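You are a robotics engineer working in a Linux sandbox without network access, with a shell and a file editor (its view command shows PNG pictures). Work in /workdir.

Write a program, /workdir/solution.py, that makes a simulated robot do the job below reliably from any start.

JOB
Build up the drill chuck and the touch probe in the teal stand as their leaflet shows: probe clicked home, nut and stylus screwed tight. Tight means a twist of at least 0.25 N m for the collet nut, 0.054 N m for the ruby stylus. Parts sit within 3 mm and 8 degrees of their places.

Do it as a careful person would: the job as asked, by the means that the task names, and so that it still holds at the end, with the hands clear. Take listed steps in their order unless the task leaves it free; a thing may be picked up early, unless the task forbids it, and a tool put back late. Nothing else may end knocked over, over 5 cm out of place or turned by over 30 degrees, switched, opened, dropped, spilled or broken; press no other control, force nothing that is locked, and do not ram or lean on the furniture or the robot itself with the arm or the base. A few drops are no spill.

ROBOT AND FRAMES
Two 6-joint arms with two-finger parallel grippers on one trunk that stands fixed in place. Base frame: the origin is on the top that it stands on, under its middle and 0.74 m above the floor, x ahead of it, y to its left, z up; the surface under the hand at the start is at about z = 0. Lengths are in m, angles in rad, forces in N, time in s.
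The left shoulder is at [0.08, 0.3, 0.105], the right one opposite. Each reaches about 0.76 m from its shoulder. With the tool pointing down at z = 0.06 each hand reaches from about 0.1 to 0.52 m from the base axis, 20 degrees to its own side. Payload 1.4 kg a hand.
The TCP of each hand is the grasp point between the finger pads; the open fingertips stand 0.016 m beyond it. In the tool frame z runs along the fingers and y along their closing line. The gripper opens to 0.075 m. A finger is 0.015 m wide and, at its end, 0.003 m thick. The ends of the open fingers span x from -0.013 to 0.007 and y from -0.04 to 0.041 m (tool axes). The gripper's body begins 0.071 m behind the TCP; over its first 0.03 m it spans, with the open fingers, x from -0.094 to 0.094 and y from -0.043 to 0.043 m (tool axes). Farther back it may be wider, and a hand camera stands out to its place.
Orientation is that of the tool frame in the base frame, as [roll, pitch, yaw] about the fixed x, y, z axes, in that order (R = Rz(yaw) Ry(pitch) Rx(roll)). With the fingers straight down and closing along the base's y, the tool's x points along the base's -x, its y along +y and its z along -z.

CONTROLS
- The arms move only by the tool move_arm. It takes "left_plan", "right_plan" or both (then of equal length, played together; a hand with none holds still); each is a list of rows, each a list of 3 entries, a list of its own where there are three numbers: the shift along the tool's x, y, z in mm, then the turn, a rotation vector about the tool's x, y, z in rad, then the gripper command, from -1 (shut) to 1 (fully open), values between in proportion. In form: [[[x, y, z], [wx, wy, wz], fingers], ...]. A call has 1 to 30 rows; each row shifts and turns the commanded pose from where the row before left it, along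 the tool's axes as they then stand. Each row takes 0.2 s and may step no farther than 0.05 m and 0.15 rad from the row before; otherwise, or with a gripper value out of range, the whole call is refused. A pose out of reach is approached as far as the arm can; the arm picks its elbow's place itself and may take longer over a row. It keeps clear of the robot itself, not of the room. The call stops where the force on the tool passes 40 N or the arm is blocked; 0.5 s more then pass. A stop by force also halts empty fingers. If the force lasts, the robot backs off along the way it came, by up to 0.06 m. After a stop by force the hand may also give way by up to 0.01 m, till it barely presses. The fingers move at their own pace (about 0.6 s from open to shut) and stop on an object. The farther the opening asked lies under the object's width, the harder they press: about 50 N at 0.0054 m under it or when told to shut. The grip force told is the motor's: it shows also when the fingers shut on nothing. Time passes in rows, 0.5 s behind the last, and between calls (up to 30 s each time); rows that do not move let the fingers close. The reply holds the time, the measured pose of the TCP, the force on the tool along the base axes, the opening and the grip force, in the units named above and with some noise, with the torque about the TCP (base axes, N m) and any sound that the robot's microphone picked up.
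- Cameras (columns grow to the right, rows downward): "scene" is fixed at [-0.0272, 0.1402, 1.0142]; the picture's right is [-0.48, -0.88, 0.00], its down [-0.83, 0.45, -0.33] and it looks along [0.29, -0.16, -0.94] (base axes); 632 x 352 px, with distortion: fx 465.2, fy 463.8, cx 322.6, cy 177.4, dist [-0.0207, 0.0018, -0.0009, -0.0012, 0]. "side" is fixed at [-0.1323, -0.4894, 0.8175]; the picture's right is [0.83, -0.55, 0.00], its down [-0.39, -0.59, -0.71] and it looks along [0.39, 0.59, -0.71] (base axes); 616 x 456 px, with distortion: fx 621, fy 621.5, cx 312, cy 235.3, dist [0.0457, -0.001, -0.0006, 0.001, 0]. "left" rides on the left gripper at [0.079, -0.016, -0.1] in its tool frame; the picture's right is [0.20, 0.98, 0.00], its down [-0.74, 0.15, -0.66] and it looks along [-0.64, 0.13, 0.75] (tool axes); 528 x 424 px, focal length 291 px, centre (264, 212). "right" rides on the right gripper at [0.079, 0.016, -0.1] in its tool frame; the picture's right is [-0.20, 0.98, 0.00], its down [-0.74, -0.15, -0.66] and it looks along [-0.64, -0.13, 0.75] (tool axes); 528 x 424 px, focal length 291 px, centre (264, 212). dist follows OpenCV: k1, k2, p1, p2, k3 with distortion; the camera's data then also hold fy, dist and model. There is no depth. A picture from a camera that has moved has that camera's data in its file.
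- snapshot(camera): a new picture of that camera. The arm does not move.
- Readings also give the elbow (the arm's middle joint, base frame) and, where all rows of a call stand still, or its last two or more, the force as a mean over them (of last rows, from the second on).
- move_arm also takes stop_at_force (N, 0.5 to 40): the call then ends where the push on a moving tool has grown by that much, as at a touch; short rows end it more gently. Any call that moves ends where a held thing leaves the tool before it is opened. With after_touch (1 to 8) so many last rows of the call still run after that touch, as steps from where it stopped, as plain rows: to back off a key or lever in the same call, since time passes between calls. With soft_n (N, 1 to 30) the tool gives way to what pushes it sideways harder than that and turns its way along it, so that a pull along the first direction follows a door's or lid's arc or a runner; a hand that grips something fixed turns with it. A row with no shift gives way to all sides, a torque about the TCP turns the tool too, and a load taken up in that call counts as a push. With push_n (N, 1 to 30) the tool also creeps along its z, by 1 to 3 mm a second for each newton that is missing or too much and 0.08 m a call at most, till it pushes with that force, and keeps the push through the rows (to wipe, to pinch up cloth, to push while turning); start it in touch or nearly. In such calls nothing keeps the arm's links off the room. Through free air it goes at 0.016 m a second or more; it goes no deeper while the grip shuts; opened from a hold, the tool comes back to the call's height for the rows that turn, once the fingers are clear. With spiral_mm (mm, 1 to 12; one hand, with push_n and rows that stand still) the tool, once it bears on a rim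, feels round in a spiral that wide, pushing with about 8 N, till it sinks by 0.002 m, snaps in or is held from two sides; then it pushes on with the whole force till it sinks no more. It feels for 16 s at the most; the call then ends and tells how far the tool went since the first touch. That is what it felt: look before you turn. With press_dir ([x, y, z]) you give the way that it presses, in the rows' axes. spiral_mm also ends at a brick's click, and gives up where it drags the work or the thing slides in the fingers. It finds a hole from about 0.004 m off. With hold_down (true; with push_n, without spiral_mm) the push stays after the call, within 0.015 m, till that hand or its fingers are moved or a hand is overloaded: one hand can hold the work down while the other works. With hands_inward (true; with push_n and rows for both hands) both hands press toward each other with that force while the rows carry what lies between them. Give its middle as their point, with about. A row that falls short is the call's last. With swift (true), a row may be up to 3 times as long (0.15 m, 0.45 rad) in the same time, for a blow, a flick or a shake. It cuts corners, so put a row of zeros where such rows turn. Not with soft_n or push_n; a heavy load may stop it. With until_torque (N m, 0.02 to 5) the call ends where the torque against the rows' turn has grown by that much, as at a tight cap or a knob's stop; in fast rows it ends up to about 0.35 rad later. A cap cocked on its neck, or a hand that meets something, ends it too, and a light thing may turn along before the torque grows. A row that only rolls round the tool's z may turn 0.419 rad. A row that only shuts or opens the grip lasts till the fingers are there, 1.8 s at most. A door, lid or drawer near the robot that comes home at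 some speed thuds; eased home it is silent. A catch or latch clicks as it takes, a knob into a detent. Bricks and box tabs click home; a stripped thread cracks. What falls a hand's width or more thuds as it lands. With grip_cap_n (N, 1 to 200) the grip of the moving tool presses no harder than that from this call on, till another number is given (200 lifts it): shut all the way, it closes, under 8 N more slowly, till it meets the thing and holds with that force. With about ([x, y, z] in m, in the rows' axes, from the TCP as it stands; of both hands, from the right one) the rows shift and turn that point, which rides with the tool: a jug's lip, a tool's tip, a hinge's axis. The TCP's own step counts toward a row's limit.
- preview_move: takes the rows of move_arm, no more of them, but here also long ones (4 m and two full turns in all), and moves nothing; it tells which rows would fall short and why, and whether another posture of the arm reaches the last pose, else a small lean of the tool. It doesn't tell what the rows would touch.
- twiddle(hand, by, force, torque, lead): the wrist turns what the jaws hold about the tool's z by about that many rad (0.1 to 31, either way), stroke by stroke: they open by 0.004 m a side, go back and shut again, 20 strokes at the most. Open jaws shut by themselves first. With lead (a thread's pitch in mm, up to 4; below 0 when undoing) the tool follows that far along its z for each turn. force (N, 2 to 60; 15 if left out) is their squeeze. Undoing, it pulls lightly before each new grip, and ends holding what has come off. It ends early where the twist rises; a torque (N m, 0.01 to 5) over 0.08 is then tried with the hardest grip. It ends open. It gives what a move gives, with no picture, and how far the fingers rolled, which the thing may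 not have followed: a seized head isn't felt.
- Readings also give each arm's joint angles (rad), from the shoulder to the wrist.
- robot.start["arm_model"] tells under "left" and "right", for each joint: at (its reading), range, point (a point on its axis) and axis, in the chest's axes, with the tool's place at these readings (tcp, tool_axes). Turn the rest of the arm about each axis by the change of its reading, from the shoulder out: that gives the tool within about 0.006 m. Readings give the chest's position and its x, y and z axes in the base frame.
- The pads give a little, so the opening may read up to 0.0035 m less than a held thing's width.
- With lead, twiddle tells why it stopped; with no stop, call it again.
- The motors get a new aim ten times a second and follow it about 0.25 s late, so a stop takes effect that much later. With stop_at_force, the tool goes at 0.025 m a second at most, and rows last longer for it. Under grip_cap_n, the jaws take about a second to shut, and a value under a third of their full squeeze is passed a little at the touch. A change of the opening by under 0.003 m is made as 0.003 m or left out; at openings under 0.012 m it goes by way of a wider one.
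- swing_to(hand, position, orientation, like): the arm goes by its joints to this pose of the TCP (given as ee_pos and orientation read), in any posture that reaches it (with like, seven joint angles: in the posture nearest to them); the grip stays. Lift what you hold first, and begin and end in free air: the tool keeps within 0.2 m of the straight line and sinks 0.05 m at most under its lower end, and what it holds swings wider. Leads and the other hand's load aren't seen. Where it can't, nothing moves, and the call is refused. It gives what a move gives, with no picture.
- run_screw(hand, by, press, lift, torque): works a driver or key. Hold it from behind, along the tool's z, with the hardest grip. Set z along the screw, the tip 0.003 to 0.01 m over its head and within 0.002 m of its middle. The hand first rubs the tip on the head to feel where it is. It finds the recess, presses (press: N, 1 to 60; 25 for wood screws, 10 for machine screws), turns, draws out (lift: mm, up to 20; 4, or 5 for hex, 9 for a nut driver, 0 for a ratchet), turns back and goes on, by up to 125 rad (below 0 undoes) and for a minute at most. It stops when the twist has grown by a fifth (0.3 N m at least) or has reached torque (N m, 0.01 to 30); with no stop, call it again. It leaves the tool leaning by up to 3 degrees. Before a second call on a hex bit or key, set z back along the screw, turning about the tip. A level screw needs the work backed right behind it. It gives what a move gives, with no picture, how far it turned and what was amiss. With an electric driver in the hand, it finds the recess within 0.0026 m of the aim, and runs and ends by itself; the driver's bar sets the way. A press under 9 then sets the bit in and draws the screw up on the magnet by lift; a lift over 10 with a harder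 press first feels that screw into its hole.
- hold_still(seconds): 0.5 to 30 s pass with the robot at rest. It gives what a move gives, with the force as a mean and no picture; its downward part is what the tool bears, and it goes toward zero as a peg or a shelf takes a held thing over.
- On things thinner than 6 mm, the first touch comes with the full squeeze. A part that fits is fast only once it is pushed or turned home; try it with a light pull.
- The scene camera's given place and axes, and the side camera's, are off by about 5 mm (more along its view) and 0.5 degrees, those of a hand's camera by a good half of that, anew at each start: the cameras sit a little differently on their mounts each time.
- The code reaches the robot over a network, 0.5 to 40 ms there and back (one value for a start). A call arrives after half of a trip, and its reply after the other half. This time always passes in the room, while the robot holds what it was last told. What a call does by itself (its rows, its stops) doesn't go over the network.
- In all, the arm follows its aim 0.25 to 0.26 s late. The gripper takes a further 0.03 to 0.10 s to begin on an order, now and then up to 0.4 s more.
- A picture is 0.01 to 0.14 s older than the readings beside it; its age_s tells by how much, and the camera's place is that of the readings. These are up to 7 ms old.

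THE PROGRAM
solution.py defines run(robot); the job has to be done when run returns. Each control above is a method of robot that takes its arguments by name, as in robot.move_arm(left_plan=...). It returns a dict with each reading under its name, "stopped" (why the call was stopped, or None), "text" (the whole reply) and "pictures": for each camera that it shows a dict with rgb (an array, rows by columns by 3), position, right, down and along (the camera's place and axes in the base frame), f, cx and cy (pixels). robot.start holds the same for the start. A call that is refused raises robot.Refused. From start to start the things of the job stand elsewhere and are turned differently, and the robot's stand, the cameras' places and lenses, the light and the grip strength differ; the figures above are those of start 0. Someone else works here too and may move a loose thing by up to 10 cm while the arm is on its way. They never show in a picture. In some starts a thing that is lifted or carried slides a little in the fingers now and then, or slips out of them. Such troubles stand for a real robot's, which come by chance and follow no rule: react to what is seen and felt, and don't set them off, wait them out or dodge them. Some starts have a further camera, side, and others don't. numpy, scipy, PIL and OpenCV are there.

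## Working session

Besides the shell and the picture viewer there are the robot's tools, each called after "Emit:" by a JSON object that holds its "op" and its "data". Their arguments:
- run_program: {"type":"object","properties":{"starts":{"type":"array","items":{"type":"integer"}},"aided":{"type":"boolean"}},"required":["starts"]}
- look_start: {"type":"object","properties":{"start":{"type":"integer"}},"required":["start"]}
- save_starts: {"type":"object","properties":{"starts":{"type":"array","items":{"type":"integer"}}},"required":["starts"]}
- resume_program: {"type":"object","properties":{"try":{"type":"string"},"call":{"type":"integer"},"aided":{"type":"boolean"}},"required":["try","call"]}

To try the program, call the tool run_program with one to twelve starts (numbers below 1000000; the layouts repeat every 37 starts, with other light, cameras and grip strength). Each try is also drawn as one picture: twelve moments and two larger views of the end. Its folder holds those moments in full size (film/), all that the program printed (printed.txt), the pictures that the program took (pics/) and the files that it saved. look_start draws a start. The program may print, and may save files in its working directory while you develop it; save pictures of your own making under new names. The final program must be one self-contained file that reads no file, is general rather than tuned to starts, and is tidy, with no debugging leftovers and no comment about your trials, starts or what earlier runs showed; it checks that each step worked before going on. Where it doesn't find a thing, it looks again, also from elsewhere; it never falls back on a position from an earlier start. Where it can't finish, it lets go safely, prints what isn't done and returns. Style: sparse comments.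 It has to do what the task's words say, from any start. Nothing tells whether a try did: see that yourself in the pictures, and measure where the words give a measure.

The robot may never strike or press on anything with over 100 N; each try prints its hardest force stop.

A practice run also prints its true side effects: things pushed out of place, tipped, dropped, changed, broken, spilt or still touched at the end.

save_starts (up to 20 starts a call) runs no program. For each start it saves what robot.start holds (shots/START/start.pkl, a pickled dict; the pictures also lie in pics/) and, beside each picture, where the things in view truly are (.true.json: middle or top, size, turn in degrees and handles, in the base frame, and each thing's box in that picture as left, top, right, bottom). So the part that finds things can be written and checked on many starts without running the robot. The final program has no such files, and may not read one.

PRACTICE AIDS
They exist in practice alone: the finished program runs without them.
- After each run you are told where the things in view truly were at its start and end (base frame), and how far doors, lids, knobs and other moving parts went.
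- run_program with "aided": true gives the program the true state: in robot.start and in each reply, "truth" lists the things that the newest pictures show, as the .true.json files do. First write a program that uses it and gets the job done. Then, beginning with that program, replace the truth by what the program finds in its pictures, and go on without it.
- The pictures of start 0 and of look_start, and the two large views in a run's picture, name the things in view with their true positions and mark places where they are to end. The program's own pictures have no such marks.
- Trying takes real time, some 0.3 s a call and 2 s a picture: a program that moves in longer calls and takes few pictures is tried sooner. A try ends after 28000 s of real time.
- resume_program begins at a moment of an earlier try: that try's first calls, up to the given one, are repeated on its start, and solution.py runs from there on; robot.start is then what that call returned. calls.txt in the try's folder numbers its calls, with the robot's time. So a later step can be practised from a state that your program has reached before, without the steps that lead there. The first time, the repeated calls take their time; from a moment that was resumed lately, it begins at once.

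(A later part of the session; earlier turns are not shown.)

View /workdir/tmp/m0.png

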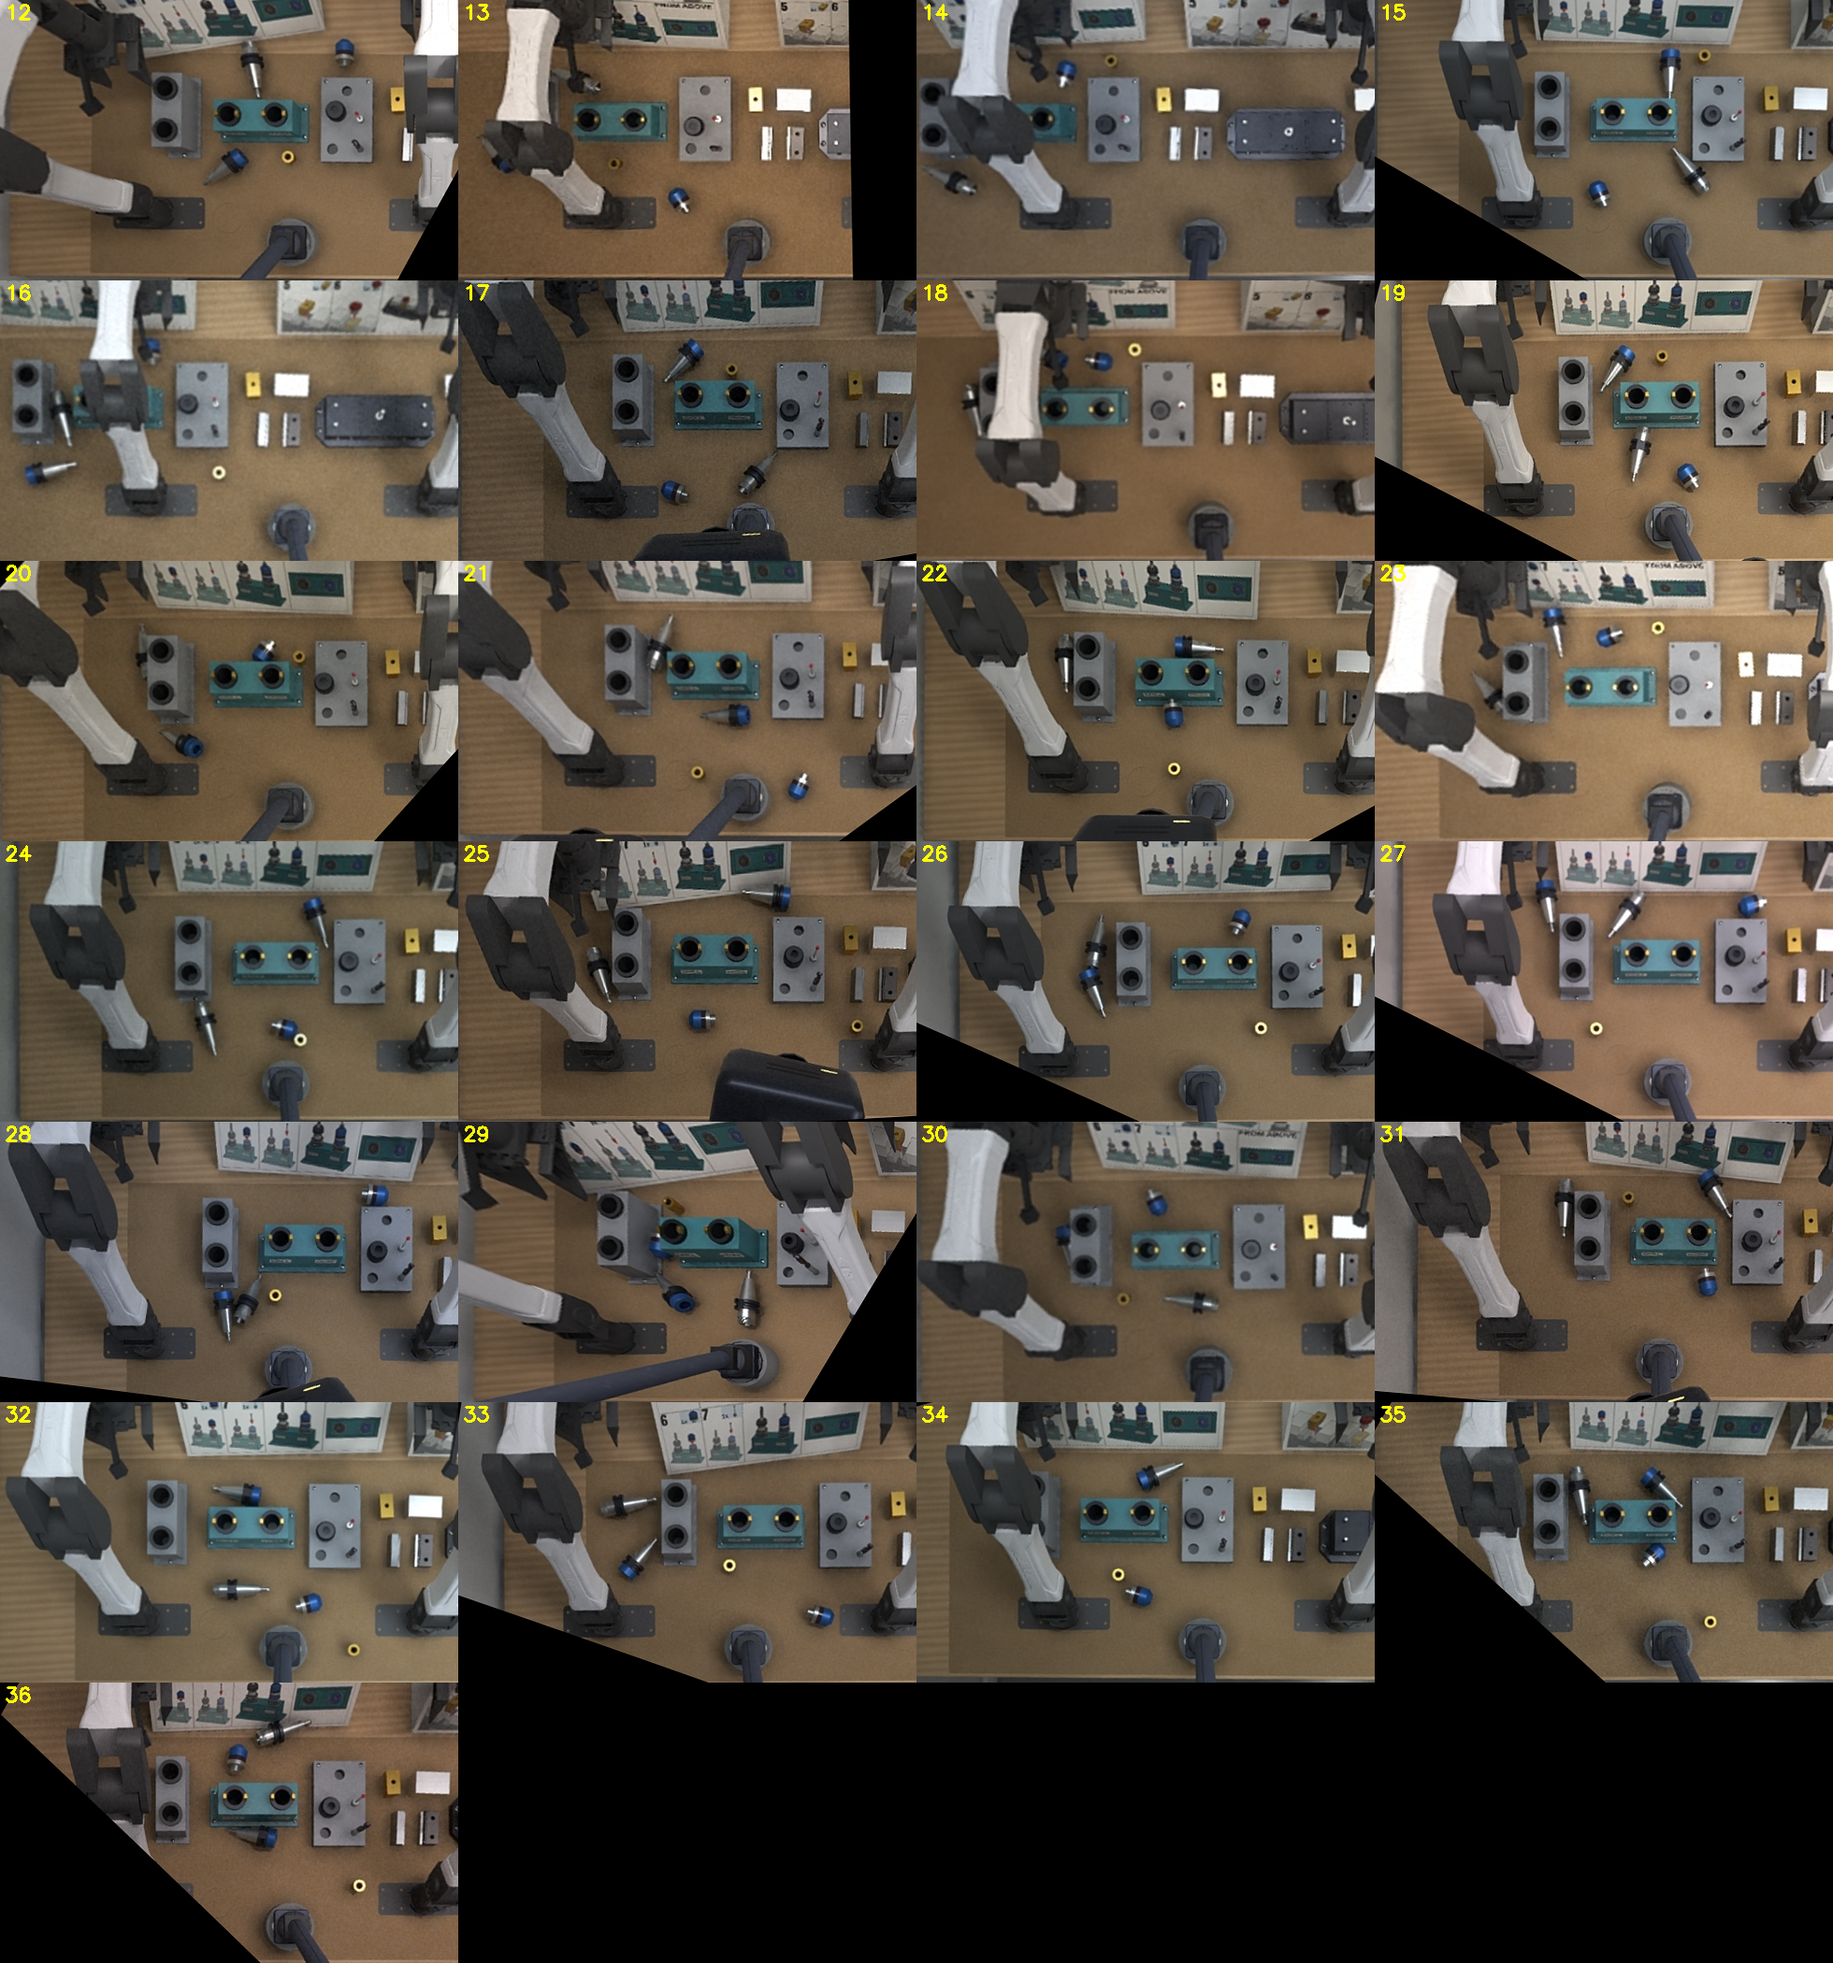

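```bash
cd /workdir; mkdir -p dev; cat > dev/kin0.py <<'E'
import pickle, numpy as np
from scipy.spatial.transform import Rotation as Rot
np.set_printoptions(precision=4,suppress=True,linewidth=160)
for i in (0,5,9):
  s=pickle.load(open(f'shots/{i}/start.pkl','rb'))
  for side in ('left','right'):
    m=s['arm_model'][side]
    idx=[0,1,3,4,5,6]
    at=np.array(m['at'])[idx]; P=np.array(m['point'])[idx]+[0,0,0.105]; A=np.array(m['axis'])[idx]; A/=np.linalg.norm(A,axis=1)[:,None]
    tcp=np.array(m['tcp'])+[0,0,0.105]; R=np.array(m['tool_axes']).T
    q=np.array([0,0,np.pi/2,np.pi/2,np.pi/2,0])
    P=P.copy();A=A.copy()
    for j in range(6):
        Q=Rot.from_rotvec(A[j]*(q[j]-at[j])).as_matrix()
        for k in range(j+1,6):
            P[k]=P[j]+Q@(P[k]-P[j]);A[k]=Q@A[k]
        tcp=P[j]+Q@(tcp-P[j]);R=Q@R
    print(i,side,at);print(np.hstack([P,A]));print(tcp,R.ravel())
    print(s[side+'_ee_pos'], s['chest position'])
E
python3 dev/kin0.py
```

```text
0 left [0.0066 0.4463 1.3408 1.3685 1.5642 0.0073]
[[ 0.06    0.3     0.0641  0.      0.     -1.    ]
 [ 0.08    0.2999  0.105  -0.0001  1.      0.    ]
 [ 0.08    0.3     0.3691 -0.0001  1.      0.    ]
 [ 0.325   0.2999  0.429  -0.0001  1.      0.    ]
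 [ 0.3645  0.3     0.3551  1.      0.0001  0.0001]
 [ 0.325   0.3     0.3197  0.     -0.      1.    ]]
[0.281  0.3001 0.1887] [-1.     -0.0001 -0.     -0.0001  1.      0.     -0.      0.     -1.    ]
[0.3988, 0.2964, 0.1094] [-0.0001, -0.0001, 0.105]
0 right [0.007  0.4636 1.2891 1.4177 1.5645 0.0072]
[[ 0.06   -0.3     0.0641  0.      0.      1.    ]
 [ 0.08   -0.2999  0.105   0.0001  1.      0.    ]
 [ 0.0799 -0.3     0.369   0.0001  1.      0.    ]
 [ 0.325  -0.3     0.4291  0.0001  1.      0.    ]
 [ 0.3645 -0.3     0.3551 -1.      0.0001  0.    ]
 [ 0.325  -0.3     0.3197  0.      0.0001 -1.    ]]
[ 0.2809 -0.3     0.1887] [-1.     -0.0001  0.      0.      1.      0.0001 -0.      0.     -1.    ]
[0.3987, -0.2962, 0.117] [-0.0001, -0.0001, 0.105]
5 left [0.0068 0.4449 1.3333 1.3788 1.5659 0.0082]
[[ 0.06    0.3     0.0641  0.      0.     -1.    ]
 [ 0.08    0.2999  0.105   0.0001  1.      0.    ]
 [ 0.08    0.3     0.369   0.0001  1.     -0.    ]
 [ 0.325   0.2999  0.429   0.0001  1.      0.    ]
 [ 0.3645  0.3     0.355   1.     -0.0001 -0.    ]
 [ 0.325   0.3     0.3197  0.      0.      1.    ]]
[0.281  0.3    0.1887] [-1.      0.0002 -0.      0.0001  1.     -0.      0.     -0.     -1.    ]
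[0.398, 0.2964, 0.1119] [0.0, 0.0, 0.1049]
5 right [0.0075 0.4657 1.2786 1.428  1.5638 0.0073]
[[ 0.06   -0.3     0.0641  0.      0.      1.    ]
 [ 0.08   -0.3     0.105   0.      1.      0.    ]
 [ 0.0801 -0.2999  0.369   0.      1.      0.    ]
 [ 0.325  -0.3     0.429   0.      1.      0.    ]
 [ 0.3645 -0.3     0.355  -1.      0.0001  0.0002]
 [ 0.3249 -0.3     0.3197 -0.0001 -0.     -1.    ]]
[ 0.281  -0.3     0.1887] [-1.     -0.     -0.0001 -0.      1.     -0.      0.0001 -0.     -1.    ]
[0.3988, -0.296, 0.1189] [0.0, 0.0, 0.1049]
9 left [0.007  0.4458 1.3326 1.3788 1.5624 0.0068]
[[ 0.06    0.3     0.0641  0.      0.     -1.    ]
 [ 0.08    0.2999  0.105   0.      1.      0.    ]
 [ 0.08    0.2999  0.369   0.      1.     -0.    ]
 [ 0.325   0.3     0.4291  0.      1.     -0.    ]
 [ 0.3645  0.3     0.3551  1.     -0.     -0.0001]
 [ 0.325   0.3     0.3197  0.     -0.0001  1.    ]]
[0.281  0.3    0.1887] [-1.      0.0001 -0.      0.0001  1.      0.0001  0.      0.0001 -1.    ]
[0.3982, 0.2959, 0.112] [-0.0, 0.0001, 0.1048]
9 right [0.0073 0.4644 1.2811 1.427  1.567  0.0113]
[[ 0.06   -0.3     0.0641  0.      0.      1.    ]
 [ 0.08   -0.2999  0.105   0.      1.      0.    ]
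 [ 0.0799 -0.3     0.369   0.      1.     -0.    ]
 [ 0.3249 -0.3     0.429   0.      1.     -0.    ]
 [ 0.3644 -0.3     0.355  -1.      0.     -0.0001]
 [ 0.325  -0.3001  0.3197  0.0001 -0.     -1.    ]]
[ 0.2809 -0.3     0.1888] [-1.      0.0001  0.0001  0.0001  1.     -0.     -0.0001  0.     -1.    ]
[0.3985, -0.2965, 0.1188] [-0.0, 0.0001, 0.1048]
```

Emit:
{"op": "look_start", "data": {"start": 14}}

```text
clock: 0.0
left_ee_pos: [0.3991, 0.2962, 0.1138]
left_orientation: [-3.135, -0.014, 3.14]
left_contact_force: [0.1, 0.1, -0.1]
left_wrist_torque: [-0.01, 0.01, 0.02]
left_opening: 0.0751
left_grasp_force: 0.1
left_joint angles: [0.007, 0.447, 0.0, 1.323, 1.386, 1.564, 0.007]
left_elbow: [0.1937, 0.2991, 0.3431]
right_ee_pos: [0.3971, -0.2964, 0.1209]
right_orientation: [3.136, -0.035, 3.14]
right_contact_force: [-0.1, 0.1, 0.1]
right_wrist_torque: [0.0, 0.0, 0.01]
right_opening: 0.0751
right_grasp_force: 0.1
right_joint angles: [0.007, 0.463, 0.0, 1.276, 1.438, 1.564, 0.009]
right_elbow: [0.1982, -0.299, 0.341]
chest position: [-0.0, 0.0001, 0.1051]
chest axes: [[1.0, 0.0, 0.0], [0.0, 1.0, 0.0], [0.0, 0.0, 1.0]]
pictures: runs/003_start14/pics/000_scene.png, runs/003_start14/pics/000_right.png, runs/003_start14/pics/000_left.png, runs/003_start14/pics/000_side.png
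```

View /workdir/runs/003_start14/pics/000_side.png

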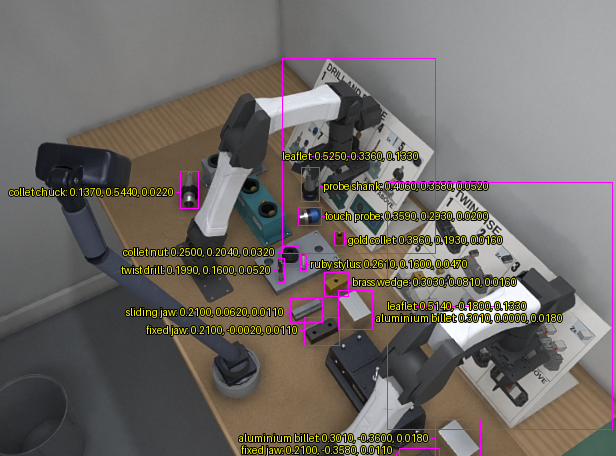

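```bash
cd /workdir; cat > dev/kin.py <<'E'
import numpy as np
from scipy.spatial.transform import Rotation as Rot
PI=np.pi
def rv(v): return Rot.from_rotvec(v).as_matrix()
def rx(a): c,s=np.cos(a),np.sin(a); return np.array([[1,0,0],[0,c,-s],[0,s,c]])
def ry(a): c,s=np.cos(a),np.sin(a); return np.array([[c,0,s],[0,1,0],[-s,0,c]])
def rz(a): c,s=np.cos(a),np.sin(a); return np.array([[c,-s,0],[s,c,0],[0,0,1]])
DOWN=np.diag([-1.,1,-1])
LO=np.array([-2.583,-1.536,0.035,-1.536,0.035,-2.059]);HI=np.array([3.019,2.059,3.054,1.536,3.107,2.059])
def fk(side,q):
    s=1 if side=='right' else -1
    base=np.array([0.06,-0.3*s,0.105])
    R=rz(s*q[0]); p=base+R@[0.02,0,0]
    R=R@ry(q[1]); p=p+R@[0,0,0.264]
    R=R@ry(q[2]-PI/2); p=p+R@[0.245,0,0.06]
    R=R@ry(q[3]-PI/2); p=p+R@[0,0,-0.074]
    R=R@rx(-s*(q[4]-PI/2))
    R=R@rz(-s*q[5]); p=p+R@[-0.044,0,-0.1663]
    return p,R@DOWN
def ik(side,p,R):
    s=1 if side=='right' else -1
    base=np.array([0.06,-0.3*s,0.105])
    H=R@DOWN
    w=p-H@[-0.044,0,-0.1663]-base
    out=[]
    a=np.arctan2(w[1],w[0]); r=np.hypot(w[0],w[1])
    M=rz(-a)@H
    b=-np.arcsin(np.clip(M[1,2],-1,1)); th=np.arctan2(M[0,2],M[2,2]); g=np.arctan2(M[1,0],M[1,1])
    u=r-0.02+0.074*np.sin(th); v=w[2]+0.074*np.cos(th)
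    L1=0.264;L2=np.hypot(0.245,0.06);d=np.hypot(u,v)
    c=(d*d-L1*L1-L2*L2)/(2*L1*L2)
    if abs(c)>1: return None
    e=np.arccos(c); q1=np.arctan2(u,v)-np.arctan2(L2*np.sin(e),L1+L2*np.cos(e))
    q2=e+np.arctan2(0.06,0.245)
    q3=th-q1-(q2-PI/2)+PI/2
    return np.array([s*a,q1,q2,q3,PI/2-s*b,-s*g])
def margin(q): return -1 if q is None else min((q-LO).min(),(HI-q).min())
if __name__=='__main__':
    np.set_printoptions(precision=3,suppress=True,linewidth=200)
    for side in('left','right'):
        q=np.array([0.3,0.4,1.3,1.1,1.2,0.5]); p,R=fk(side,q); print(ik(side,p,R))
    print(fk('left',[0.00663, 0.44628, 1.34076, 1.36851, 1.56416, 0.00733]))
    for yaw in (0,0.8,1.57,2.0):
      print('yaw',yaw)
      for r in np.arange(0.08,0.55,0.03):
        zs=[z for z in np.arange(0,0.3,0.002) if margin(ik('left',np.array([0.06+r,0.3,z]),rz(yaw)@DOWN))>0]
        print('  %.2f:'%r,(round(min(zs),3),round(max(zs),3)).__repr__().replace('np.float64','') if zs else None,end='')
      print()
    for tilt in (0.3,0.6,0.9,1.2,1.57,-0.3,-0.6):
      print('tilt',tilt)
      for r in np.arange(0.08,0.7,0.04):
        zs=[z for z in np.arange(0,0.5,0.005) if margin(ik('left',np.array([0.06+r,0.3,z]),ry(-tilt)@DOWN))>0]
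        print('  %.2f:'%r,'%.2f-%.2f'%(min(zs),max(zs)) if zs else None,end='')
      print()
E
python3 dev/kin.py
```

```text
[0.3 0.4 1.3 1.1 1.2 0.5]
[0.3 0.4 1.3 1.1 1.2 0.5]
(array([0.399, 0.296, 0.11 ]), array([[-1.   , -0.001, -0.014],
       [-0.001,  1.   , -0.007],
       [ 0.014, -0.007, -1.   ]]))
yaw 0
  0.08: ((0.0), (0.138))  0.11: ((0.0), (0.154))  0.14: ((0.0), (0.166))  0.17: ((0.0), (0.174))  0.20: ((0.0), (0.178))  0.23: ((0.0), (0.18))  0.26: ((0.0), (0.176))  0.29: ((0.0), (0.17))  0.32: ((0.0), (0.16))  0.35: ((0.0), (0.146))  0.38: ((0.0), (0.128))  0.41: ((0.0), (0.102))  0.44: ((0.0), (0.066))  0.47: ((0.0), (0.008))  0.50: None  0.53: None
yaw 0.8
  0.08: ((0.0), (0.132))  0.11: ((0.0), (0.148))  0.14: ((0.0), (0.162))  0.17: ((0.0), (0.172))  0.20: ((0.0), (0.176))  0.23: ((0.0), (0.18))  0.26: ((0.0), (0.178))  0.29: ((0.0), (0.174))  0.32: ((0.0), (0.166))  0.35: ((0.0), (0.152))  0.38: ((0.0), (0.136))  0.41: ((0.0), (0.112))  0.44: ((0.0), (0.082))  0.47: ((0.0), (0.036))  0.50: None  0.53: None
yaw 1.57
  0.08: ((0.0), (0.112))  0.11: ((0.0), (0.134))  0.14: ((0.0), (0.15))  0.17: ((0.0), (0.162))  0.20: ((0.0), (0.172))  0.23: ((0.0), (0.178))  0.26: ((0.0), (0.18))  0.29: ((0.0), (0.178))  0.32: ((0.0), (0.174))  0.35: ((0.0), (0.164))  0.38: ((0.0), (0.152))  0.41: ((0.0), (0.136))  0.44: ((0.0), (0.112))  0.47: ((0.0), (0.082))  0.50: ((0.0), (0.036))  0.53: None
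yaw 2.0
  0.08: ((0.0), (0.094))  0.11: ((0.0), (0.12))  0.14: ((0.0), (0.14))  0.17: ((0.0), (0.156))  0.20: ((0.0), (0.166))  0.23: ((0.0), (0.174))  0.26: ((0.0), (0.178))  0.29: ((0.0), (0.18))  0.32: ((0.0), (0.176))  0.35: ((0.0), (0.17))  0.38: ((0.0), (0.16))  0.41: ((0.0), (0.146))  0.44: ((0.0), (0.128))  0.47: ((0.0), (0.102))  0.50: ((0.0), (0.066))  0.53: ((0.0), (0.01))
tilt 0.3
  0.08: 0.00-0.17  0.12: 0.00-0.20  0.16: 0.00-0.22  0.20: 0.00-0.24  0.24: 0.00-0.24  0.28: 0.00-0.24  0.32: 0.00-0.24  0.36: 0.00-0.23  0.40: 0.00-0.21  0.44: 0.00-0.18  0.48: 0.00-0.14  0.52: 0.00-0.07  0.56: None  0.60: None  0.64: None  0.68: None
tilt 0.6
  0.08: 0.01-0.21  0.12: 0.00-0.26  0.16: 0.00-0.29  0.20: 0.00-0.31  0.24: 0.00-0.32  0.28: 0.00-0.33  0.32: 0.00-0.33  0.36: 0.00-0.32  0.40: 0.00-0.30  0.44: 0.00-0.28  0.48: 0.00-0.25  0.52: 0.00-0.21  0.56: 0.00-0.15  0.60: 0.00-0.07  0.64: None  0.68: None
tilt 0.9
  0.08: None  0.12: 0.09-0.35  0.16: 0.01-0.37  0.20: 0.01-0.39  0.24: 0.00-0.40  0.28: 0.00-0.41  0.32: 0.00-0.41  0.36: 0.00-0.40  0.40: 0.00-0.39  0.44: 0.00-0.36  0.48: 0.00-0.34  0.52: 0.00-0.31  0.56: 0.00-0.27  0.60: 0.00-0.22  0.64: 0.00-0.15  0.68: 0.00-0.05
tilt 1.2
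  0.08: None  0.12: None  0.16: 0.15-0.47  0.20: 0.08-0.48  0.24: 0.07-0.48  0.28: 0.04-0.48  0.32: 0.00-0.48  0.36: 0.00-0.48  0.40: 0.00-0.46  0.44: 0.00-0.45  0.48: 0.00-0.42  0.52: 0.00-0.40  0.56: 0.00-0.37  0.60: 0.00-0.33  0.64: 0.00-0.29  0.68: 0.00-0.23
tilt 1.57
  0.08: None  0.12: None  0.16: None  0.20: 0.22-0.49  0.24: 0.14-0.49  0.28: 0.14-0.49  0.32: 0.12-0.49  0.36: 0.09-0.49  0.40: 0.07-0.49  0.44: 0.06-0.49  0.48: 0.04-0.49  0.52: 0.00-0.49  0.56: 0.00-0.48  0.60: 0.00-0.45  0.64: 0.00-0.41  0.68: 0.00-0.36
tilt -0.3
  0.08: 0.00-0.12  0.12: 0.00-0.12  0.16: 0.00-0.12  0.20: 0.00-0.12  0.24: 0.00-0.12  0.28: 0.00-0.10  0.32: 0.00-0.07  0.36: 0.00-0.03  0.40: None  0.44: None  0.48: None  0.52: None  0.56: None  0.60: None  0.64: None  0.68: None
tilt -0.6
  0.08: 0.00-0.10  0.12: 0.00-0.10  0.16: 0.00-0.09  0.20: 0.00-0.07  0.24: 0.00-0.04  0.28: 0.00-0.01  0.32: None  0.36: None  0.40: None  0.44: None  0.48: None  0.52: None  0.56: None  0.60: None  0.64: None  0.68: None
```

```bash
cd /workdir; cat > dev/exp_head.py <<'E'
import pickle, time, os
class Log:
    def __init__(s,robot): s.r=robot; s.log=[('start',{},robot.start)]; s.last=robot.start; s.start=robot.start; s.Refused=robot.Refused
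    def __getattr__(s,n):
        def f(**k):
            r=getattr(s.r,n)(**k); s.log.append((n,k,r))
            if 'left_ee_pos' in r: s.last=r
            return r
        return f
    def save(s):
        out=[]
        for n,k,r in s.log:
            r=dict(r); r['pictures']={a:dict(b) for a,b in dict(r.get('pictures',{})).items()}; out.append((n,k,r))
        pickle.dump(out,open('log.pkl','wb'))
def pose(r,side): return np.array(r[side+'_ee_pos']),Rot.from_euler('xyz',r[side+'_orientation']).as_matrix()
def joints(r,side): return np.array(r[side+'_joint angles'])[[0,1,3,4,5,6]]
def rows_to(p0,R0,p1,R1,g,step=0.03,astep=0.12):
    w=Rot.from_matrix(R0.T@R1).as_rotvec()
    n=max(1,int(np.ceil(max(np.linalg.norm(p1-p0)/step,np.linalg.norm(w)/astep))))
    rows=[];R=R0
    for i in range(n):
        rows.append([list(R.T@(p1-p0)/n*1000),list(w/n),g]);R=R@rv(w/n)
    return rows
E
cat > dev/e1.py <<'E'
def run(robot):
    np.set_printoptions(precision=4,suppress=True,linewidth=200)
    print(os.getcwd(), os.listdir('.'))
    r=Log(robot)
    try:
        def go(side,p1,R1,g=1):
            p,R=pose(r.last,side); t=time.time()
            a=r.move_arm(**{side+'_plan':rows_to(p,R,np.array(p1),R1,g)})
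            p,R=pose(a,side)
            print('go',a['clock'],'%.2f'%(time.time()-t),(p-p1)*1000,Rot.from_matrix(R@R1.T).as_rotvec(),a['stopped'],type(a['pictures']),list(a['pictures']), a[side+'_contact_force'])
            return a
        def swing(side,p1,R1):
            t=time.time()
            a=r.swing_to(hand=side,position=list(p1),orientation=list(Rot.from_matrix(R1).as_euler('xyz')))
            p,R=pose(a,side)
            print('sw',a['clock'],'%.2f'%(time.time()-t),(p-p1)*1000,Rot.from_matrix(R@R1.T).as_rotvec(),a['stopped'],list(a['pictures']))
            return a
        def snap(c):
            t=time.time();a=r.snapshot(camera=c);print('snap',c,time.time()-t,a.get('clock'));return a
        a=go('left',[0.33,0.3,0.15],DOWN); print(a['text'])
        a=snap('left');print(a['text'])
        a=go('left',[0.33,0.15,0.15],rz(-0.5)@DOWN);snap('left')
        a=go('left',[0.35,0.13,0.08],rz(-0.5)@DOWN);snap('left')
        a=go('left',[0.35,0.06,0.08],rz(-0.7)@DOWN);snap('left')
        a=go('left',[0.35,0.06,0.14],rz(-0.7)@DOWN);snap('left')
        a=go('left',[0.27,0.07,0.15],rz(-0.7)@DOWN);snap('left')
        a=go('left',[0.24,0.10,0.12],rz(-0.0)@DOWN);snap('left')
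        a=go('left',[0.20,0.07,0.14],rz(-0.0)@DOWN);snap('left')
        a=go('left',[0.14,0.07,0.12],rz(-0.3)@ry(-0.4)@DOWN);snap('left')
        a=go('left',[0.13,0.06,0.07],rz(-1.0)@DOWN);snap('left')
        a=go('left',[0.2,0.2,0.16],rz(-0.5)@DOWN)
        a=swing('left',np.array([0.3,0.35,0.16]),DOWN); print(a['text'])
        a=go('right',[0.3,-0.25,0.15],DOWN)
        a=go('right',[0.25,-0.12,0.15],rz(0.7)@DOWN);snap('right')
        a=go('right',[0.27,-0.08,0.09],rz(0.0)@DOWN);snap('right')
        a=go('right',[0.25,-0.12,0.15],rz(0.7)@DOWN)
        a=go('right',[0.22,-0.15,0.135],rz(0.7)@DOWN);snap('right')
        snap('scene');snap('side')
        for i in range(4):
            a=r.move_arm(right_plan=[[[0,0,0],[0,0,0],1]]);print('zero',pose(a,'right')[0])
        for i in range(8):
            a=r.move_arm(right_plan=[[[0,1,0],[0,0,0],1]]);print('y1',pose(a,'right')[0],a['right_contact_force'])
        for i in range(8):
            a=r.move_arm(right_plan=[[[0,-1,0],[0,0,0],1]]);print('y-1',pose(a,'right')[0],a['right_contact_force'])
        for i in range(8):
            a=r.move_arm(right_plan=[[[0,0,-1],[0,0,0],1]]);print('z-1',pose(a,'right')[0],a['right_contact_force'])
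        print(r.preview_move(right_plan=[[[0,0,-200],[0,0,0],1]])['text'])
    finally:
        r.save()
E
sed '/^if __name__/,$d' dev/kin.py > dev/kinlib.py; cat dev/kinlib.py dev/exp_head.py dev/e1.py > solution.py
```

```text
(no output)
```

Emit:
{"op": "run_program", "data": {"starts": [0], "aided": true}}

```text
start 0: the program ran to its end; ended at 44 s after 61 calls; force stops 0; side effects: none; picture: runs/004_start0/film.png
truly, at the start (base frame, m): collet chuck middle [0.347, 0.047, 0.022], turned 165.0 degrees; gold collet middle [0.127, 0.047, 0.016], turned -58.0 degrees; twist drill middle [0.199, -0.14, 0.052], turned -90.0 degrees; probe shank middle [0.409, 0.224, 0.018], turned 171.0 degrees; collet nut middle [0.271, -0.085, 0.032], turned -100.0 degrees; touch probe middle [0.38, 0.127, 0.02], turned 4.0 degrees; ruby stylus middle [0.261, -0.14, 0.047], turned -90.0 degrees; aluminium billet middle [0.301, -0.3, 0.018], turned -2.0 degrees; brass wedge middle [0.303, -0.219, 0.016], turned -87.0 degrees; leaflet middle [0.514, -0.48, 0.133], turned -90.0 degrees; fixed jaw middle [0.21, -0.302, 0.011], turned -92.0 degrees; sliding jaw middle [0.21, -0.238, 0.011], turned -92.0 degrees; leaflet middle [0.53, 0.072, 0.133], turned -90.0 degrees; aluminium billet middle [0.301, -0.66, 0.018], turned 2.0 degrees; fixed jaw middle [0.21, -0.658, 0.011], turned 92.0 degrees
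truly, at the end (base frame, m): collet chuck middle [0.347, 0.047, 0.022], turned 165.0 degrees; gold collet middle [0.127, 0.047, 0.016], turned -58.0 degrees; twist drill middle [0.199, -0.14, 0.052], turned -90.0 degrees; probe shank middle [0.409, 0.224, 0.018], turned 171.0 degrees; collet nut middle [0.271, -0.085, 0.032], turned -100.0 degrees; touch probe middle [0.38, 0.127, 0.02], turned 4.0 degrees; ruby stylus middle [0.261, -0.14, 0.047], turned -90.0 degrees; sliding jaw middle [0.21, -0.238, 0.011], turned -92.0 degrees; brass wedge middle [0.303, -0.219, 0.016], turned -87.0 degrees; fixed jaw middle [0.21, -0.302, 0.011], turned -92.0 degrees; aluminium billet middle [0.301, -0.3, 0.018], turned -2.0 degrees; leaflet middle [0.53, 0.072, 0.133], turned -90.0 degrees; leaflet middle [0.514, -0.48, 0.133], turned -90.0 degrees
e_pos: [0.3989, -0.2958, 0.117]
right_orientation: [3.135, -0.028, 3.142]
right_contact_force: [-1.1, -0.5, -1.0]
right_wrist_torque: [-0.04, 0.04, 0.01]
right_opening: 0.075
right_grasp_force: 0.0
right_joint angles: [0.007, 0.464, 0.0, 1.29, 1.417, 1.564, 0.007]
right_elbow: [0.1979, -0.2988, 0.3408]
chest position: [-0.0001, -0.0001, 0.105]
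chest axes: [[1.0, 0.0001, 0.0], [-0.0001, 1.0, 0.0], [0.0, 0.0, 1.0]]
go 18.1 1.00 [ 1.2 -1.8 -0.7] [0.0056 0.002  0.0036] None <class 'dict'> [] [3.7, -0.5, 2.5]
go 19.8 0.68 [0.7 2.2 0.8] [-0.0025  0.0005 -0.0074] None <class 'dict'> [] [2.6, 2.1, -0.1]
snap right 0.531125545501709 None
go 21.5 0.81 [-2.6 -0.5  2.1] [-0.0016 -0.002   0.0126] None <class 'dict'> [] [-0.7, 0.1, 0.1]
snap right 0.47517895698547363 None
go 23.2 1.07 [ 2.5 -0.2 -4.7] [-0.0044  0.0028 -0.0124] None <class 'dict'> [] [0.6, 0.6, -0.9]
go 24.2 0.82 [-2.4 -1.6  2.3] [-0.0025  0.0005  0.0016] None <class 'dict'> [] [2.8, 2.8, 2.5]
snap right 0.40784740447998047 None
snap scene 0.5913400650024414 None
snap side 0.9091379642486572 None
zero [ 0.2174 -0.1518  0.1373]
zero [ 0.2174 -0.1518  0.1373]
zero [ 0.2173 -0.1518  0.1373]
zero [ 0.2173 -0.1519  0.1373]
y1 [ 0.2179 -0.1511  0.1371] [-1.4, -1.8, -0.4]
y1 [ 0.2168 -0.1509  0.137 ] [0.8, -1.2, -1.0]
y1 [ 0.216  -0.1494  0.1366] [-0.3, -0.7, -0.4]
y1 [ 0.2158 -0.149   0.1366] [-0.7, -2.2, -0.3]
y1 [ 0.2147 -0.1481  0.1367] [0.2, -0.2, -0.4]
y1 [ 0.2149 -0.1473  0.1366] [0.2, -2.0, 0.0]
y1 [ 0.2134 -0.146   0.1367] [-0.5, -2.0, -0.2]
y1 [ 0.2134 -0.1461  0.1367] [-0.4, -1.2, -0.8]
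y-1 [ 0.2142 -0.1457  0.1366] [0.6, 0.3, -0.2]
y-1 [ 0.215  -0.1463  0.1364] [0.0, -0.4, 0.5]
y-1 [ 0.2148 -0.1467  0.1366] [-1.2, -1.4, -1.3]
y-1 [ 0.2151 -0.1476  0.1369] [-0.1, 0.4, -0.5]
y-1 [ 0.216  -0.148   0.1368] [1.5, 3.6, 1.5]
y-1 [ 0.2164 -0.148   0.1366] [-0.1, 0.2, 0.9]
y-1 [ 0.2174 -0.1495  0.1367] [-0.6, -0.4, 0.2]
y-1 [ 0.2178 -0.15    0.1367] [0.2, -0.2, 0.2]
z-1 [ 0.2179 -0.1506  0.1367] [-0.8, 0.3, -1.2]
z-1 [ 0.2177 -0.1506  0.1376] [-1.8, 0.0, -1.0]
z-1 [ 0.218  -0.1505  0.1374] [-0.9, 0.8, -0.2]
z-1 [ 0.2198 -0.1491  0.1396] [2.5, 2.3, 1.0]
z-1 [ 0.2183 -0.1494  0.1399] [-1.4, -2.6, -2.3]
z-1 [ 0.2185 -0.1493  0.1413] [-0.2, -2.3, -2.4]
z-1 [ 0.2188 -0.1492  0.1425] [-1.3, -1.1, -1.6]
z-1 [ 0.2194 -0.1498  0.1432] [-1.3, -1.4, -1.4]
right hand would fall short: row 1 (row 1: joint 4 at its end (1 is at the shoulder); short by 0.165 m and 0.0 rad; no clear posture reaches the last pose from here)
```

```bash
cd /workdir; ls runs/004_start0 runs/004_start0/pics | head -70; grep -v '^\(left_\|right_\|chest\)' runs/004_start0/printed.txt | head -50; head -5 runs/004_start0/calls.txt | cut -c1-300
```

```text
runs/004_start0:
calls.txt
film
film.png
log.pkl
pics
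printed.txt
solution.py

runs/004_start0/pics:
000_left.json
000_left.png
000_right.json
000_right.png
000_scene.json
000_scene.png
000_side.json
000_side.png
002_left.json
002_left.png
004_left.json
004_left.png
006_left.json
006_left.png
008_left.json
008_left.png
011_left.json
011_left.png
013_left.json
013_left.png
015_left.json
015_left.png
017_left.json
017_left.png
020_left.json
020_left.png
022_left.json
022_left.png
028_right.json
028_right.png
030_right.json
030_right.png
034_right.json
034_right.png
035_scene.json
035_scene.png
036_side.json
036_side.png
/workdir/runs/004_start0 ['.link', 'solution.py', 'printed.txt', 'pics']
go 1.1 0.67 [ 1.9 -2.1 -1.1] [-0.0056 -0.      0.0006] None <class 'dict'> [] [3.8, 0.0, 1.4]
clock: 1.1
left joints allow a turn about the tool's z of: [2.094, -2.094]
snap left 0.485332727432251 None
taken
go 2.7 0.63 [-3.   0.2 -0.6] [0.0028 0.0019 0.0024] None <class 'dict'> [] [-6.5, 4.0, -3.8]
snap left 0.4944934844970703 None
go 3.8 0.52 [0.8 1.8 1.5] [-0.001  -0.0052 -0.0006] None <class 'dict'> [] [-0.6, 0.4, 0.8]
snap left 0.5003292560577393 None
go 4.9 0.54 [ 0.6  1.3 -0.9] [ 0.0005 -0.0004  0.0074] None <class 'dict'> [] [-4.3, 4.7, -2.2]
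snap left 0.40003347396850586 None
go 6.0 0.47 [  5.5  -3.5 -11.2] [-0.0142 -0.0194  0.0004] None <class 'dict'> [] [1.8, -2.8, -0.7]
snap left 0.5852563381195068 None
go 7.2 0.62 [-3.8  3.2  3.2] [ 0.0226  0.0241 -0.0116] None <class 'dict'> [] [2.3, -2.7, 2.7]
snap left 0.40986084938049316 None
go 8.9 0.81 [-2.3 -1.2 -1.4] [-0.0016  0.005  -0.0046] None <class 'dict'> [] [0.1, -1.1, 1.3]
snap left 0.5153746604919434 None
go 10.1 0.56 [ 1.2 -0.3 -1.2] [-0.0036 -0.      0.0116] None <class 'dict'> [] [2.7, -3.5, 1.0]
snap left 0.45464277267456055 None
go 11.7 0.88 [0.3 2.  1.3] [ 0.0049 -0.0047 -0.003 ] None <class 'dict'> [] [-0.6, -3.0, 1.6]
snap left 0.6313309669494629 None
go 13.6 0.99 [ 0.7 -1.4 -0.5] [-0.0088 -0.0123  0.0014] None <class 'dict'> [] [-0.9, -0.2, 0.7]
snap left 0.8728671073913574 None
go 15.5 0.94 [ 1.1 -1.1 -1.1] [ 0.0037  0.0059 -0.0076] None <class 'dict'> [] [0.8, -2.5, 1.6]
sw 16.8 0.57 [ 0.4  1.  -0.6] [ 0.0056 -0.007   0.0006] None []
clock: 16.8
go 18.1 1.00 [ 1.2 -1.8 -0.7] [0.0056 0.002  0.0036] None <class 'dict'> [] [3.7, -0.5, 2.5]
go 19.8 0.68 [0.7 2.2 0.8] [-0.0025  0.0005 -0.0074] None <class 'dict'> [] [2.6, 2.1, -0.1]
snap right 0.531125545501709 None
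go 21.5 0.81 [-2.6 -0.5  2.1] [-0.0016 -0.002   0.0126] None <class 'dict'> [] [-0.7, 0.1, 0.1]
snap right 0.47517895698547363 None
go 23.2 1.07 [ 2.5 -0.2 -4.7] [-0.0044  0.0028 -0.0124] None <class 'dict'> [] [0.6, 0.6, -0.9]
go 24.2 0.82 [-2.4 -1.6  2.3] [-0.0025  0.0005  0.0016] None <class 'dict'> [] [2.8, 2.8, 2.5]
snap right 0.40784740447998047 None
snap scene 0.5913400650024414 None
snap side 0.9091379642486572 None
zero [ 0.2174 -0.1518  0.1373]
zero [ 0.2174 -0.1518  0.1373]
zero [ 0.2173 -0.1518  0.1373]
zero [ 0.2173 -0.1519  0.1373]
y1 [ 0.2179 -0.1511  0.1371] [-1.4, -1.8, -0.4]
y1 [ 0.2168 -0.1509  0.137 ] [0.8, -1.2, -1.0]
y1 [ 0.216  -0.1494  0.1366] [-0.3, -0.7, -0.4]
y1 [ 0.2158 -0.149   0.1366] [-0.7, -2.2, -0.3]
y1 [ 0.2147 -0.1481  0.1367] [0.2, -0.2, -0.4]
y1 [ 0.2149 -0.1473  0.1366] [0.2, -2.0, 0.0]
y1 [ 0.2134 -0.146   0.1367] [-0.5, -2.0, -0.2]
y1 [ 0.2134 -0.1461  0.1367] [-0.4, -1.2, -0.8]
y-1 [ 0.2142 -0.1457  0.1366] [0.6, 0.3, -0.2]
1 1.1 s move_arm
2 1.1 s snapshot
3 2.7 s move_arm
4 2.7 s snapshot
5 3.8 s move_arm
```

```bash
cd /workdir; cat > dev/mont.py <<'E'
import sys,cv2,numpy as np,glob,os
# mont.py out cols scale files...
out,cols,sc=sys.argv[1],int(sys.argv[2]),float(sys.argv[3])
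ims=[]
for f in sys.argv[4:]:
    im=cv2.imread(f); im=cv2.resize(im,None,fx=sc,fy=sc,interpolation=cv2.INTER_CUBIC if sc>1 else cv2.INTER_AREA)
    cv2.putText(im,os.path.basename(f)[:-4],(4,14),0,0.5,(0,255,255),1); ims.append(im)
h=max(i.shape[0] for i in ims);w=max(i.shape[1] for i in ims)
ims=[cv2.copyMakeBorder(i,0,h-i.shape[0],0,w-i.shape[1],cv2.BORDER_CONSTANT) for i in ims]
while len(ims)%cols: ims.append(ims[0]*0)
cv2.imwrite(out,np.vstack([np.hstack(ims[r:r+cols]) for r in range(0,len(ims),cols)]))
E
cd runs/004_start0/pics; python3 ../../../dev/mont.py /workdir/tmp/m0.png 3 1.15 00[468]_left.png 01?_left.png 02?_left.png 028_right.png 03?_right.png
```

```text
(no output)
```

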